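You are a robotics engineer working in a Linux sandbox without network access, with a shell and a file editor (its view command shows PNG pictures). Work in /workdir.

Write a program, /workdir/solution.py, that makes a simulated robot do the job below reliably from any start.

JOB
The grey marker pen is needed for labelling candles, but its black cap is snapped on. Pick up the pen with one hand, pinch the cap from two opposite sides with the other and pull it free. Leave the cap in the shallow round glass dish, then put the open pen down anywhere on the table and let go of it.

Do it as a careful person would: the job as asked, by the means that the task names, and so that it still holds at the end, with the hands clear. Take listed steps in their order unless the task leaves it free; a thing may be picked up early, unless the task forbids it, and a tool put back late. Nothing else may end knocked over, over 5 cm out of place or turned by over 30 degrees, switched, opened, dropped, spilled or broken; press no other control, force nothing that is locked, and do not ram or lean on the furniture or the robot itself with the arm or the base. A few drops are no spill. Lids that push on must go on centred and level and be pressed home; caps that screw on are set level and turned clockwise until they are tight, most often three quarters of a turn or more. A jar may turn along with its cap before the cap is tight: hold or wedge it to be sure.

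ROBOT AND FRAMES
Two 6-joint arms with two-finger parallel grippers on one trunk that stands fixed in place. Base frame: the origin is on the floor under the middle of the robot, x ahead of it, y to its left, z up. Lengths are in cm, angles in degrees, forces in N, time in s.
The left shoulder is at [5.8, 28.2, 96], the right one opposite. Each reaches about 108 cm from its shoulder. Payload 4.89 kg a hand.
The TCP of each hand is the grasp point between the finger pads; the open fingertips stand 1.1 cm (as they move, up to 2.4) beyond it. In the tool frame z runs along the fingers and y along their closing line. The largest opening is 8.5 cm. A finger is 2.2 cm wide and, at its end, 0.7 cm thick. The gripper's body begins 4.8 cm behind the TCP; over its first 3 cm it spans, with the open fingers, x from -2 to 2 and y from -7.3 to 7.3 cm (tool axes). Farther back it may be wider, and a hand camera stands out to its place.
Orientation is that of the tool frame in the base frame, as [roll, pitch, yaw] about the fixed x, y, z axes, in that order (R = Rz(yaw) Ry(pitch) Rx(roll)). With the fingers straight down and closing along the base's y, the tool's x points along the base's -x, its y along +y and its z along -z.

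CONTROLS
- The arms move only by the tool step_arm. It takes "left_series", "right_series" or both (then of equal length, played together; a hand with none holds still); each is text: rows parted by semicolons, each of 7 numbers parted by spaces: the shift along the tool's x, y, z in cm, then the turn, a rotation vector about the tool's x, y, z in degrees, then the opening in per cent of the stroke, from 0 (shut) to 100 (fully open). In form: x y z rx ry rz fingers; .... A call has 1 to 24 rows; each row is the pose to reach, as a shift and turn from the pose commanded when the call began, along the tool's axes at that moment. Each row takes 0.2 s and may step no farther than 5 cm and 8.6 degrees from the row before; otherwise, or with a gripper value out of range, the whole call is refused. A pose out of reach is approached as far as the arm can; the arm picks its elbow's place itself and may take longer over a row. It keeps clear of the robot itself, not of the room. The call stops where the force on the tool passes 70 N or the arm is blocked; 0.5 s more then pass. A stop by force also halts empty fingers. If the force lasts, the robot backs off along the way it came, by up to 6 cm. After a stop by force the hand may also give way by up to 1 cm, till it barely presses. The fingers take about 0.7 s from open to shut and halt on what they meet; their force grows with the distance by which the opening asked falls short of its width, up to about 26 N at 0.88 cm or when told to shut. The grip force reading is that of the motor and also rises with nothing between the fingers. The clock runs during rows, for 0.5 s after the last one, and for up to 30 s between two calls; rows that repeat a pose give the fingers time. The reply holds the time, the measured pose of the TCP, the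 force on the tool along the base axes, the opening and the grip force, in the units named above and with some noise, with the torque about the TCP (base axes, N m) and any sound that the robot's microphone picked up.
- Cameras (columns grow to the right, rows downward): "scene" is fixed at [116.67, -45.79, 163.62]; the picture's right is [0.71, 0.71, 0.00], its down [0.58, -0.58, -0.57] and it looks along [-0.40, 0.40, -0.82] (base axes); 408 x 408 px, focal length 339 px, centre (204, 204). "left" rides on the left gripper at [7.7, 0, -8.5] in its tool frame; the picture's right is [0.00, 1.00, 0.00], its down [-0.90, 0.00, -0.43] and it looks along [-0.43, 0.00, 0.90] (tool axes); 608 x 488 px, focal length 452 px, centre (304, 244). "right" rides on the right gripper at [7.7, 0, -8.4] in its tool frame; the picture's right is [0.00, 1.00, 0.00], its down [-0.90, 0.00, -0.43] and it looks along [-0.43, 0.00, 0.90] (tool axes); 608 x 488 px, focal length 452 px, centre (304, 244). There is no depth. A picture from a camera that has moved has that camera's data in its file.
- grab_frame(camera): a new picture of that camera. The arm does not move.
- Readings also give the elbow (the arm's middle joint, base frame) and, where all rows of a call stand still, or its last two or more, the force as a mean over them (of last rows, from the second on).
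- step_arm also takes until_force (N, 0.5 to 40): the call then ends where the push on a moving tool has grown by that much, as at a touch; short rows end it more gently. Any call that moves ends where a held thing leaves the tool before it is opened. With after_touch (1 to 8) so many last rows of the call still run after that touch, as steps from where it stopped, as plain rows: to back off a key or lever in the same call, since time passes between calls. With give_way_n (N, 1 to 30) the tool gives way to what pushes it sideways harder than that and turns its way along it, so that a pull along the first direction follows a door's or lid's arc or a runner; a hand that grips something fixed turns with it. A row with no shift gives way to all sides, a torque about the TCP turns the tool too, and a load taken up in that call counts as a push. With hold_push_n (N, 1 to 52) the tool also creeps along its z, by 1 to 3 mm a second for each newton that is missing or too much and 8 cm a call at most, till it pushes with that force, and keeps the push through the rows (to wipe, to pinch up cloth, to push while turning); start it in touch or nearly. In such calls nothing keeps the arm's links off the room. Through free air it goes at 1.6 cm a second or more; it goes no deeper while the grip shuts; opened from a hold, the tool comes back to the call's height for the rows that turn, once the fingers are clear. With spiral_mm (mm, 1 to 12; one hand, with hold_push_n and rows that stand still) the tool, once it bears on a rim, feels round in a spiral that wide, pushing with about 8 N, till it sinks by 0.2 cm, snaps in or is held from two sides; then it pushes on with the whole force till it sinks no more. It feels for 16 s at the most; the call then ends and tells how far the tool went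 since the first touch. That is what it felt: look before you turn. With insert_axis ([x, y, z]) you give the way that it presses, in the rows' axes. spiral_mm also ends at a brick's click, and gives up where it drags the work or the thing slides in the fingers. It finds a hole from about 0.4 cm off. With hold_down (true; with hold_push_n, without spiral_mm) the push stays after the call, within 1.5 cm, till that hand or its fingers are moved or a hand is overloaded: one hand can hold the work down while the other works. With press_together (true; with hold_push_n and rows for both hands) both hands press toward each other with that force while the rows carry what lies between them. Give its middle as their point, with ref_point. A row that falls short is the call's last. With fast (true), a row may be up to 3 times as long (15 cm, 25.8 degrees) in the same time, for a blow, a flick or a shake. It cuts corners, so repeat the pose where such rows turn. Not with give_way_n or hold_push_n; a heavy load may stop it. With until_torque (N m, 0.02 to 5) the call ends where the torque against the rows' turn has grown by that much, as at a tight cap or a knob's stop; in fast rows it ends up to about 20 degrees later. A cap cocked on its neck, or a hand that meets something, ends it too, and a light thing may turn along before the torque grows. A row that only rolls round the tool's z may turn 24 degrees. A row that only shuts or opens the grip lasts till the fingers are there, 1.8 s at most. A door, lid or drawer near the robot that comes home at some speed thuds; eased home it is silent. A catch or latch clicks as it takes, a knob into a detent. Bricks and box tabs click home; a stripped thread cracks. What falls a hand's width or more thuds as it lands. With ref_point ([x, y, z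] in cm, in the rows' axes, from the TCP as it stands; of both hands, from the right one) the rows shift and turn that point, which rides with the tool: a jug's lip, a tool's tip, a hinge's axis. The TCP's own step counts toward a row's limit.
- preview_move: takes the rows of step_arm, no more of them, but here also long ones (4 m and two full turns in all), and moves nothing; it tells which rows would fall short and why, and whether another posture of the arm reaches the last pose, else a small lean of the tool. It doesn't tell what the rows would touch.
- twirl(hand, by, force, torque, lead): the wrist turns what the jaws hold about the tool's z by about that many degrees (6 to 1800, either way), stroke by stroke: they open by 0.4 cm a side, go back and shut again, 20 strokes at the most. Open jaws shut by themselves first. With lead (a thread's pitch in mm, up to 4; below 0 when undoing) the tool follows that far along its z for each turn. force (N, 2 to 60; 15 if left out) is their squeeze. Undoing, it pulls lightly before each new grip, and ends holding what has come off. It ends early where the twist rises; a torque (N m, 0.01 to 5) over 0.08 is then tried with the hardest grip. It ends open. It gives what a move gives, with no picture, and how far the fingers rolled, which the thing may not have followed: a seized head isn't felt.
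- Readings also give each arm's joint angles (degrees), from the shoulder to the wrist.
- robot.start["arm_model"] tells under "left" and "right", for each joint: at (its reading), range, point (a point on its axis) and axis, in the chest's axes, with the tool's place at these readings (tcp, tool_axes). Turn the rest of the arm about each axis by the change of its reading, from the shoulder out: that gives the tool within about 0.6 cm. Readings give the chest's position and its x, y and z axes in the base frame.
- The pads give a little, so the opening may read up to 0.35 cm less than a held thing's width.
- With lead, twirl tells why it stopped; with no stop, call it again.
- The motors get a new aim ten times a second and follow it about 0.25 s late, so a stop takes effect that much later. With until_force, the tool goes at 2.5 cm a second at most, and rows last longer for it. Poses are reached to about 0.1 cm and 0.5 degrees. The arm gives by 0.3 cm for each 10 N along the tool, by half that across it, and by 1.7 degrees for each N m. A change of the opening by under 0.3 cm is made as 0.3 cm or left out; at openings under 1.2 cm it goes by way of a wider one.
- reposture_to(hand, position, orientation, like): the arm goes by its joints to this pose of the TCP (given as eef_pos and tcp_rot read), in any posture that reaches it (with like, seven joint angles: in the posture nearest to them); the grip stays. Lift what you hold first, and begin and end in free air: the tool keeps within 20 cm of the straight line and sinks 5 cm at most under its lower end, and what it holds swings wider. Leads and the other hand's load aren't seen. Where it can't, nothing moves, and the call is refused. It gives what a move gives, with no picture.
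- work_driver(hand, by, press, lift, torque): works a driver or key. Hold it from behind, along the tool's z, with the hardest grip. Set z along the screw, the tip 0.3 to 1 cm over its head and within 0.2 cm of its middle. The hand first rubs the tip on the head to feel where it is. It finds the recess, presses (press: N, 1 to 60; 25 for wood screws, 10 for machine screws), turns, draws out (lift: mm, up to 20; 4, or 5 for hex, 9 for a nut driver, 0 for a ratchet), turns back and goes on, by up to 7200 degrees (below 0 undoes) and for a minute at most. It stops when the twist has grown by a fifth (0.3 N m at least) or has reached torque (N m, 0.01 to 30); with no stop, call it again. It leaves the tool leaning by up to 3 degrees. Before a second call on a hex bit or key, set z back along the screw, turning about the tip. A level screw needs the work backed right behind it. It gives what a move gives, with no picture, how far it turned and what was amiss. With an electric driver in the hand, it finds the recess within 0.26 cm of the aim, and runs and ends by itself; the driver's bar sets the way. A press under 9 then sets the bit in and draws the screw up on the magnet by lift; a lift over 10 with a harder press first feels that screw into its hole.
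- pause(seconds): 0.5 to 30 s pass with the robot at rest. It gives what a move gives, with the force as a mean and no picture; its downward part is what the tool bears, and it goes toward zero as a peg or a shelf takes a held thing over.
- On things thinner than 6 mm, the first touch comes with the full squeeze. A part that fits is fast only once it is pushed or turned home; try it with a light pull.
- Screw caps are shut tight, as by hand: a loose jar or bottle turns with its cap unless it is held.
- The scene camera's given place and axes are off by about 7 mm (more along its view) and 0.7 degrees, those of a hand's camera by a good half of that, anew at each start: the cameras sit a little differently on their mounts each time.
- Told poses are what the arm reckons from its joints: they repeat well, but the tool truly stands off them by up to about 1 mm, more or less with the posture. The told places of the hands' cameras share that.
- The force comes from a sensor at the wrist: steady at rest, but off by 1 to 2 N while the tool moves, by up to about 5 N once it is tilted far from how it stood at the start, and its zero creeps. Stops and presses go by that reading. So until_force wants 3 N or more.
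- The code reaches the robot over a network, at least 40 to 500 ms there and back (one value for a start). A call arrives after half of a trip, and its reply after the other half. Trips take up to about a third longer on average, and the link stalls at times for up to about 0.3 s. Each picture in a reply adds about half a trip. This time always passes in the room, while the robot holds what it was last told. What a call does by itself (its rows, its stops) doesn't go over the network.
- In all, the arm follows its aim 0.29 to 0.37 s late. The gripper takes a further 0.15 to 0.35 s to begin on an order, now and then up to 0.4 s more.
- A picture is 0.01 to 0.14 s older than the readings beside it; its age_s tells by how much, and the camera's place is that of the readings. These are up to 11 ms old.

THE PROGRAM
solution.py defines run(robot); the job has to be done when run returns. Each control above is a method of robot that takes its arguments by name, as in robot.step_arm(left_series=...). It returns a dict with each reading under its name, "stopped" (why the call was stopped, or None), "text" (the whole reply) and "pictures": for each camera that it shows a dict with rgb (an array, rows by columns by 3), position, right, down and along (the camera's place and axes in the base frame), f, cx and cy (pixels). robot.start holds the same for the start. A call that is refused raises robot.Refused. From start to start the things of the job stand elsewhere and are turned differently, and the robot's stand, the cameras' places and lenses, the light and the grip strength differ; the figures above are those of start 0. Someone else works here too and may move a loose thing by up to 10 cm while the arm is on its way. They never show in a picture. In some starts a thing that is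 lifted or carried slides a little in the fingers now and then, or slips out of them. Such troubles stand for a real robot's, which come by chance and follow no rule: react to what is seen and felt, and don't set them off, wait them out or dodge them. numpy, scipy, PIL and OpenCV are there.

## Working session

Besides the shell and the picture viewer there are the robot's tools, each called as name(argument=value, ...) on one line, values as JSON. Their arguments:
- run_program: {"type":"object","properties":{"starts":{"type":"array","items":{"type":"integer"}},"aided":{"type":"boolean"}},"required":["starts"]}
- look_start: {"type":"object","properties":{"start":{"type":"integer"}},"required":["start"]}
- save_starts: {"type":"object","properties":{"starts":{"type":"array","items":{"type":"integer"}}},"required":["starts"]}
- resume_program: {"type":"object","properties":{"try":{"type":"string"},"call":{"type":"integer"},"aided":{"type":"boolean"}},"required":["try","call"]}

Start 0 reads:
time_s: 0.0
left_eef_pos: [54.48, 27.87, 108.64]
left_tcp_rot: [180.0, -0.1, 179.8]
left_contact_force: [0.0, 0.0, 0.0]
left_wrist_torque: [0.0, 0.0, 0.0]
left_gripper_width: 8.53
left_grip_force: 0.0
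left_joint angles: [0.8, -0.1, 0.0, 98.4, 98.2, 90.0, 0.7]
left_elbow: [5.91, 41.29, 138.5]
right_eef_pos: [52.57, -19.44, 105.1]
right_tcp_rot: [180.0, 0.0, 180.0]
right_contact_force: [0.0, 0.0, 0.0]
right_wrist_torque: [0.0, 0.0, 0.0]
right_gripper_width: 8.53
right_grip_force: 0.1
right_joint angles: [10.8, 2.5, 0.0, 101.0, 103.5, 90.0, 10.9]
right_elbow: [7.67, -41.0, 138.48]
chest position: [0.0, -0.0, 95.99]
chest axes: [[1.0, -0.0002, 0.0], [0.0002, 1.0, 0.0], [0.0, 0.0, 1.0]]
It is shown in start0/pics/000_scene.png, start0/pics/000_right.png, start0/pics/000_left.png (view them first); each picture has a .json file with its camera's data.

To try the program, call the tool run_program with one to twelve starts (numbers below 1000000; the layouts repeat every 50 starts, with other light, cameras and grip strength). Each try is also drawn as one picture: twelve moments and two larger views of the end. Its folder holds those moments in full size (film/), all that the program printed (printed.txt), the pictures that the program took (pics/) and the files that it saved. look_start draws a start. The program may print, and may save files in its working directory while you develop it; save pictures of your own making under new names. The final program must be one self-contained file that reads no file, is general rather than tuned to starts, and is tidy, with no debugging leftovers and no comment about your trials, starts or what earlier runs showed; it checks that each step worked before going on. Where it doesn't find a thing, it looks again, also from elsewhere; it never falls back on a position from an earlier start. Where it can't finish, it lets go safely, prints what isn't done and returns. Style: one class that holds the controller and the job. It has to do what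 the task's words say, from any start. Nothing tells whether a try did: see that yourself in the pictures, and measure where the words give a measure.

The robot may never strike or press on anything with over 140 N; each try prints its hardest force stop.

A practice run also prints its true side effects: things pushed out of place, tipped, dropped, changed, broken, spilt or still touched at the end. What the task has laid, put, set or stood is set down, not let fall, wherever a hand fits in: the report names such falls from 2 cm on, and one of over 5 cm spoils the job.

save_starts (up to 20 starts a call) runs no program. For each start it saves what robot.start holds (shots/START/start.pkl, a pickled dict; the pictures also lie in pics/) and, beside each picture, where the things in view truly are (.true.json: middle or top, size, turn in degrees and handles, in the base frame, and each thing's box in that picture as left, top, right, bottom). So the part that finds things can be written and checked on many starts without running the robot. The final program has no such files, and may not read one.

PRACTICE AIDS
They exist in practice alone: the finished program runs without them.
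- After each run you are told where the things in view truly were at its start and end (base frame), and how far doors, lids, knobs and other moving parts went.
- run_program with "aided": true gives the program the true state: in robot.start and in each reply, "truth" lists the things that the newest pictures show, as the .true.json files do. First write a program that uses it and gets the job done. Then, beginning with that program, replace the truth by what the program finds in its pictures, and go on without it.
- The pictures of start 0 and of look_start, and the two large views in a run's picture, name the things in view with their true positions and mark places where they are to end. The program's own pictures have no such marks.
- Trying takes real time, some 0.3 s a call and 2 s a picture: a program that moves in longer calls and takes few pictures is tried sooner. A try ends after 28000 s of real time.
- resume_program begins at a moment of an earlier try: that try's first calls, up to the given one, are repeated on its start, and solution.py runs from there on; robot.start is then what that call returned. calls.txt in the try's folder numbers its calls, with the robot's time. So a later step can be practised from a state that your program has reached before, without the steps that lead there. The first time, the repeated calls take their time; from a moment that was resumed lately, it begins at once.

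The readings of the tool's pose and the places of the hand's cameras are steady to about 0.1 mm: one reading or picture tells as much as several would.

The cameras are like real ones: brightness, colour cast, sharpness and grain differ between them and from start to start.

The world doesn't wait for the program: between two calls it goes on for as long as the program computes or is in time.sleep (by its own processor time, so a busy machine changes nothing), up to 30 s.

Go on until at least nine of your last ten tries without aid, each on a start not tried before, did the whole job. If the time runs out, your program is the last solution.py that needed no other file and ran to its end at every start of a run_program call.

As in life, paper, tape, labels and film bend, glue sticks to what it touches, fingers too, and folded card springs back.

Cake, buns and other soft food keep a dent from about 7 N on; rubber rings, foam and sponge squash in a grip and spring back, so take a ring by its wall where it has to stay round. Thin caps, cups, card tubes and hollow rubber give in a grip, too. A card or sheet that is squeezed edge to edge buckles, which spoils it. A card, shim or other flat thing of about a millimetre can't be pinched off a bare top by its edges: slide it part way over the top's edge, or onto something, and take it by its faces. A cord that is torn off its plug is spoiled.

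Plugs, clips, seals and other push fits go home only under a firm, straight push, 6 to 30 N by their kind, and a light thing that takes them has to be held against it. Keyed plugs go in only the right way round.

```bash
cd /workdir; ls -laR . | head -50; cat start0/pics/*.json; nproc; python3 -V
```

```text
.:
total 16
drwxr-xr-x  4 agent agent 4096 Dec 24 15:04 .
drwxr-xr-x 22 root  root  4096 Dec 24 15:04 ..
drwxr-xr-x  2 agent agent 4096 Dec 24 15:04 pics
drwxr-xr-x  3 agent agent 4096 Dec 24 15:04 start0

./pics:
total 8
drwxr-xr-x 2 agent agent 4096 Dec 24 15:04 .
drwxr-xr-x 4 agent agent 4096 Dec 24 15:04 ..

./start0:
total 12
drwxr-xr-x 3 agent agent 4096 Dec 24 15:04 .
drwxr-xr-x 4 agent agent 4096 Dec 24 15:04 ..
drwxr-xr-x 2 agent agent 4096 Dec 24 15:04 pics

./start0/pics:
total 904
drwxr-xr-x 2 agent agent   4096 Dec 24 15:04 .
drwxr-xr-x 3 agent agent   4096 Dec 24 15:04 ..
-rw-r--r-- 1 agent agent    193 Jan  1  1970 000_left.json
-rw-r--r-- 1 agent agent 344321 Jan  1  1970 000_left.png
-rw-r--r-- 1 agent agent    194 Jan  1  1970 000_right.json
-rw-r--r-- 1 agent agent 321829 Jan  1  1970 000_right.png
-rw-r--r-- 1 agent agent    197 Jan  1  1970 000_scene.json
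-rw-r--r-- 1 agent agent 231855 Jan  1  1970 000_scene.png
{"position": [46.73, 27.95, 117.11], "right": [0.0031, 1.0, 0.0003], "down": [0.9034, -0.003, 0.4287], "along": [0.4287, -0.0011, -0.9034], "f": 452.2, "cx": 304.0, "cy": 244.0, "age_s": 0.022}{"position": [44.87, -19.42, 113.53], "right": [0.0002, 1.0, 0.0005], "down": [0.9026, -0.0005, 0.4305], "along": [0.4305, 0.0005, -0.9026], "f": 452.2, "cx": 304.0, "cy": 244.0, "age_s": 0.033}{"position": [116.67, -45.79, 163.62], "right": [0.7068, 0.7074, 0.0], "down": [0.5818, -0.5813, -0.5689], "along": [-0.4025, 0.4021, -0.8224], "f": 338.8, "cx": 204.0, "cy": 204.0, "age_s": 0.076}2
Python 3.13.15
```

View /workdir/start0/pics/000_scene.png

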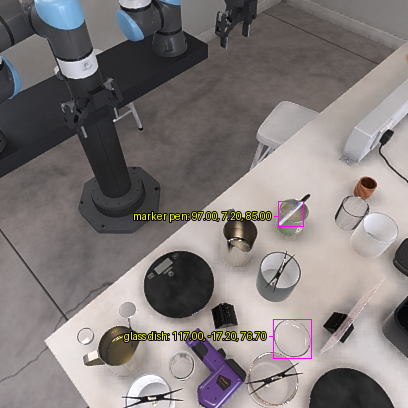

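View /workdir/start0/pics/000_right.png

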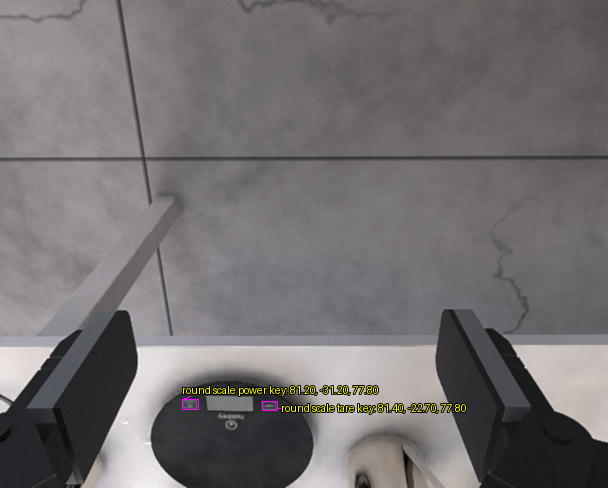

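View /workdir/start0/pics/000_left.png

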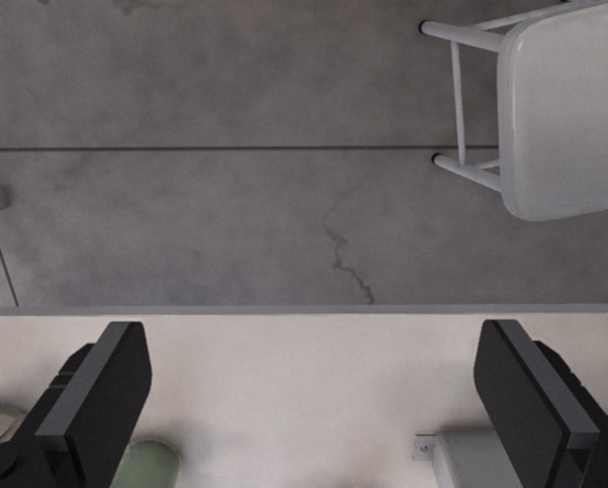

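save_starts(starts=[0,1,2,3,4,5,6,7,8,9,10,11,12,13,14,15,16,17,18,19])

```text
shots/0: start.pkl, pics/000_scene.true.json, pics/000_right.true.json, pics/000_left.true.json
shots/1: start.pkl, pics/000_scene.true.json, pics/000_right.true.json, pics/000_left.true.json
shots/2: start.pkl, pics/000_scene.true.json, pics/000_right.true.json, pics/000_left.true.json
shots/3: start.pkl, pics/000_scene.true.json, pics/000_right.true.json, pics/000_left.true.json
shots/4: start.pkl, pics/000_scene.true.json, pics/000_right.true.json, pics/000_left.true.json
shots/5: start.pkl, pics/000_scene.true.json, pics/000_right.true.json, pics/000_left.true.json
shots/6: start.pkl, pics/000_scene.true.json, pics/000_right.true.json, pics/000_left.true.json
shots/7: start.pkl, pics/000_scene.true.json, pics/000_right.true.json, pics/000_left.true.json
shots/8: start.pkl, pics/000_scene.true.json, pics/000_right.true.json, pics/000_left.true.json
shots/9: start.pkl, pics/000_scene.true.json, pics/000_right.true.json, pics/000_left.true.json
shots/10: start.pkl, pics/000_scene.true.json, pics/000_right.true.json, pics/000_left.true.json
shots/11: start.pkl, pics/000_scene.true.json, pics/000_right.true.json, pics/000_left.true.json
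shots/12: start.pkl, pics/000_scene.true.json, pics/000_right.true.json, pics/000_left.true.json
shots/13: start.pkl, pics/000_scene.true.json, pics/000_right.true.json, pics/000_left.true.json
shots/14: start.pkl, pics/000_scene.true.json, pics/000_right.true.json, pics/000_left.true.json
shots/15: start.pkl, pics/000_scene.true.json, pics/000_right.true.json, pics/000_left.true.json
shots/16: start.pkl, pics/000_scene.true.json, pics/000_right.true.json, pics/000_left.true.json
shots/17: start.pkl, pics/000_scene.true.json, pics/000_right.true.json, pics/000_left.true.json
shots/18: start.pkl, pics/000_scene.true.json, pics/000_right.true.json, pics/000_left.true.json
shots/19: start.pkl, pics/000_scene.true.json, pics/000_right.true.json, pics/000_left.true.json
```

```bash
cd /workdir; ls shots/0 shots/0/pics; cat shots/0/pics/*.true.json; python3 -c "
import pickle,pprint
d=pickle.load(open('shots/0/start.pkl','rb'))
for k,v in d.items():
    if k=='pictures':
        for c,p in v.items(): print(c,{a:(b.shape if hasattr(b,'shape') else b) for a,b in p.items()})
    else: print(k); pprint.pprint(v,width=160)
"; pip list 2>/dev/null
```

```text
shots/0:
pics
start.pkl

shots/0/pics:
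000_left.json
000_left.png
000_left.true.json
000_right.json
000_right.png
000_right.true.json
000_scene.json
000_scene.png
000_scene.true.json
{"time_s": 0.0, "things": [{"name": "marker pen", "centre": [97.0, 7.2, 85.0], "size": [1.1, 1.1, 12.5], "yaw": 0.0, "tilt": 90, "foot_top_z": [84.3, 85.7]}, {"name": "glass dish", "centre": [117.0, -17.2, 76.7], "size": [8.7, 8.5, 1.3], "yaw": -83.0, "tilt": 0, "foot_top_z": [76.0, 77.3]}, {"name": "round scale tare key", "centre": [81.4, -22.7, 77.8], "handles": [[81.4, -22.7, 77.9]], "moves": "slides", "axis": [0.0, 0.0, -1.0], "now": -0.0, "shut_open": [0.0, 0.1]}, {"name": "round scale power key", "centre": [81.2, -31.2, 77.8], "handles": [[81.2, -31.2, 77.9]], "moves": "slides", "axis": [0.0, 0.0, -1.0], "now": -0.0, "shut_open": [0.0, 0.1]}]}{"time_s": 0.0, "things": [{"name": "marker pen", "centre": [97.0, 7.2, 85.0], "size": [1.1, 1.1, 12.5], "yaw": 0.0, "tilt": 90, "foot_top_z": [84.3, 85.7]}, {"name": "glass dish", "centre": [117.0, -17.2, 76.7], "size": [8.7, 8.5, 1.3], "yaw": -83.0, "tilt": 0, "foot_top_z": [76.0, 77.3]}, {"name": "round scale tare key", "centre": [81.4, -22.7, 77.8], "handles": [[81.4, -22.7, 77.9]], "moves": "slides", "axis": [0.0, 0.0, -1.0], "now": -0.0, "shut_open": [0.0, 0.1], "box": [262, 401, 277, 410]}, {"name": "round scale power key", "centre": [81.2, -31.2, 77.8], "handles": [[81.2, -31.2, 77.9]], "moves": "slides", "axis": [0.0, 0.0, -1.0], "now": -0.0, "shut_open": [0.0, 0.1], "box": [182, 399, 198, 409]}]}{"time_s": 0.0, "things": [{"name": "marker pen", "centre": [97.0, 7.2, 85.0], "size": [1.1, 1.1, 12.5], "yaw": 0.0, "tilt": 90, "foot_top_z": [84.3, 85.7], "box": [278, 201, 303, 226]}, {"name": "glass dish", "centre": [117.0, -17.2, 76.7], "size": [8.7, 8.5, 1.3], "yaw": -83.0, "tilt":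 0, "foot_top_z": [76.0, 77.3], "box": [273, 319, 311, 358]}, {"name": "round scale tare key", "centre": [81.4, -22.7, 77.8], "handles": [[81.4, -22.7, 77.9]], "moves": "slides", "axis": [0.0, 0.0, -1.0], "now": -0.0, "shut_open": [0.0, 0.1]}, {"name": "round scale power key", "centre": [81.2, -31.2, 77.8], "handles": [[81.2, -31.2, 77.9]], "moves": "slides", "axis": [0.0, 0.0, -1.0], "now": -0.0, "shut_open": [0.0, 0.1]}]}stopped
None
text
('time_s: 0.0\n'
 'left_eef_pos: [54.48, 27.87, 108.64]\n'
 'left_tcp_rot: [180.0, -0.1, 179.8]\n'
 'left_contact_force: [0.0, 0.0, 0.0]\n'
 'left_wrist_torque: [0.0, 0.0, 0.0]\n'
 'left_gripper_width: 8.53\n'
 'left_grip_force: 0.0\n'
 'left_joint angles: [0.8, -0.1, 0.0, 98.4, 98.2, 90.0, 0.7]\n'
 'left_elbow: [5.91, 41.29, 138.5]\n'
 'right_eef_pos: [52.57, -19.44, 105.1]\n'
 'right_tcp_rot: [180.0, 0.0, 180.0]\n'
 'right_contact_force: [0.0, 0.0, 0.0]\n'
 'right_wrist_torque: [0.0, 0.0, 0.0]\n'
 'right_gripper_width: 8.53\n'
 'right_grip_force: 0.1\n'
 'right_joint angles: [10.8, 2.5, 0.0, 101.0, 103.5, 90.0, 10.9]\n'
 'right_elbow: [7.67, -41.0, 138.48]\n'
 'chest position: [0.0, -0.0, 95.99]\n'
 'chest axes: [[1.0, -0.0002, 0.0], [0.0002, 1.0, 0.0], [0.0, 0.0, 1.0]]')
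time_s
0.0
left_eef_pos
[54.48, 27.87, 108.64]
left_tcp_rot
[180.0, -0.1, 179.8]
left_contact_force
[0.0, 0.0, 0.0]
left_wrist_torque
[0.0, 0.0, 0.0]
left_gripper_width
8.53
left_grip_force
0.0
left_joint angles
[0.8, -0.1, 0.0, 98.4, 98.2, 90.0, 0.7]
left_elbow
[5.91, 41.29, 138.5]
right_eef_pos
[52.57, -19.44, 105.1]
right_tcp_rot
[180.0, 0.0, 180.0]
right_contact_force
[0.0, 0.0, 0.0]
right_wrist_torque
[0.0, 0.0, 0.0]
right_gripper_width
8.53
right_grip_force
0.1
right_joint angles
[10.8, 2.5, 0.0, 101.0, 103.5, 90.0, 10.9]
right_elbow
[7.67, -41.0, 138.48]
chest position
[0.0, -0.0, 95.99]
chest axes
[[1.0, -0.0002, 0.0], [0.0002, 1.0, 0.0], [0.0, 0.0, 1.0]]
scene {'position': (3,), 'right': (3,), 'down': (3,), 'along': (3,), 'f': 338.8, 'cx': 204.0, 'cy': 204.0, 'age_s': 0.076, 'rgb': (408, 408, 3)}
right {'position': (3,), 'right': (3,), 'down': (3,), 'along': (3,), 'f': 452.2, 'cx': 304.0, 'cy': 244.0, 'age_s': 0.033, 'rgb': (488, 608, 3)}
left {'position': (3,), 'right': (3,), 'down': (3,), 'along': (3,), 'f': 452.2, 'cx': 304.0, 'cy': 244.0, 'age_s': 0.022, 'rgb': (488, 608, 3)}
arm_model
{'left': {'at': [0.84, -0.1, 0.0, 98.37, 98.17, 90.02, 0.66],
          'axis': [[0.0, 0.0, -1.0],
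                   [0.0147, 0.9999, 0.0],
                   [0.0, 0.0, 0.0],
                   [0.0147, 0.9999, 0.0],
                   [-0.0147, -0.9999, 0.0],
                   [0.9999, -0.0147, -0.0018],
                   [0.0018, -0.0004, 1.0]],
          'point': [[6.0, 42.0, 0.0],
                    [5.8, 28.2, 0.0],
                    [5.8, 28.2, 0.0],
                    [5.92, 41.3, 42.5],
                    [44.71, 40.73, 36.86],
                    [44.52, 28.03, 36.86],
                    [54.5, 27.89, 26.84]],
          'range': [[-170.0, 170.0], [-95.0, 112.0], [0.0, 0.0], [2.0, 164.0], [-66.0, 273.0], [-170.0, 170.0], [-175.0, 175.0]],
          'slides': [False, False, False, False, False, False, False],
          'tcp': [54.48, 27.89, 12.64],
          'tool_axes': [[-1.0, 0.0032, 0.0018], [0.0032, 1.0, 0.0004], [-0.0018, 0.0004, -1.0]]},
 'right': {'at': [10.84, 2.5, 0.0, 101.0, 103.51, 89.98, 10.86],
           'axis': [[0.0, 0.0, 1.0],
                    [-0.188, 0.9822, 0.0],
                    [0.0, 0.0, 0.0],
                    [-0.188, 0.9822, 0.0],
                    [0.188, -0.9822, 0.0],
                    [-0.9822, -0.188, -0.0001],
                    [0.0001, 0.0004, -1.0]],
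           'point': [[6.0, -42.0, 0.0],
                     [3.41, -28.45, 0.0],
                     [3.41, -28.45, 0.0],
                     [7.69, -40.96, 42.46],
                     [45.13, -33.8, 33.31],
                     [42.74, -21.32, 33.31],
                     [52.56, -19.44, 23.31]],
           'range': [[-170.0, 170.0], [-95.0, 112.0], [0.0, 0.0], [2.0, 164.0], [-66.0, 273.0], [-170.0, 170.0], [-175.0, 175.0]],
           'slides': [False, False, False, False, False, False, False],
           'tcp': [52.56, -19.43, 9.1],
           'tool_axes': [[-1.0, 0.0003, -0.0001], [0.0003, 1.0, 0.0004], [0.0001, 0.0004, -1.0]]}}
```

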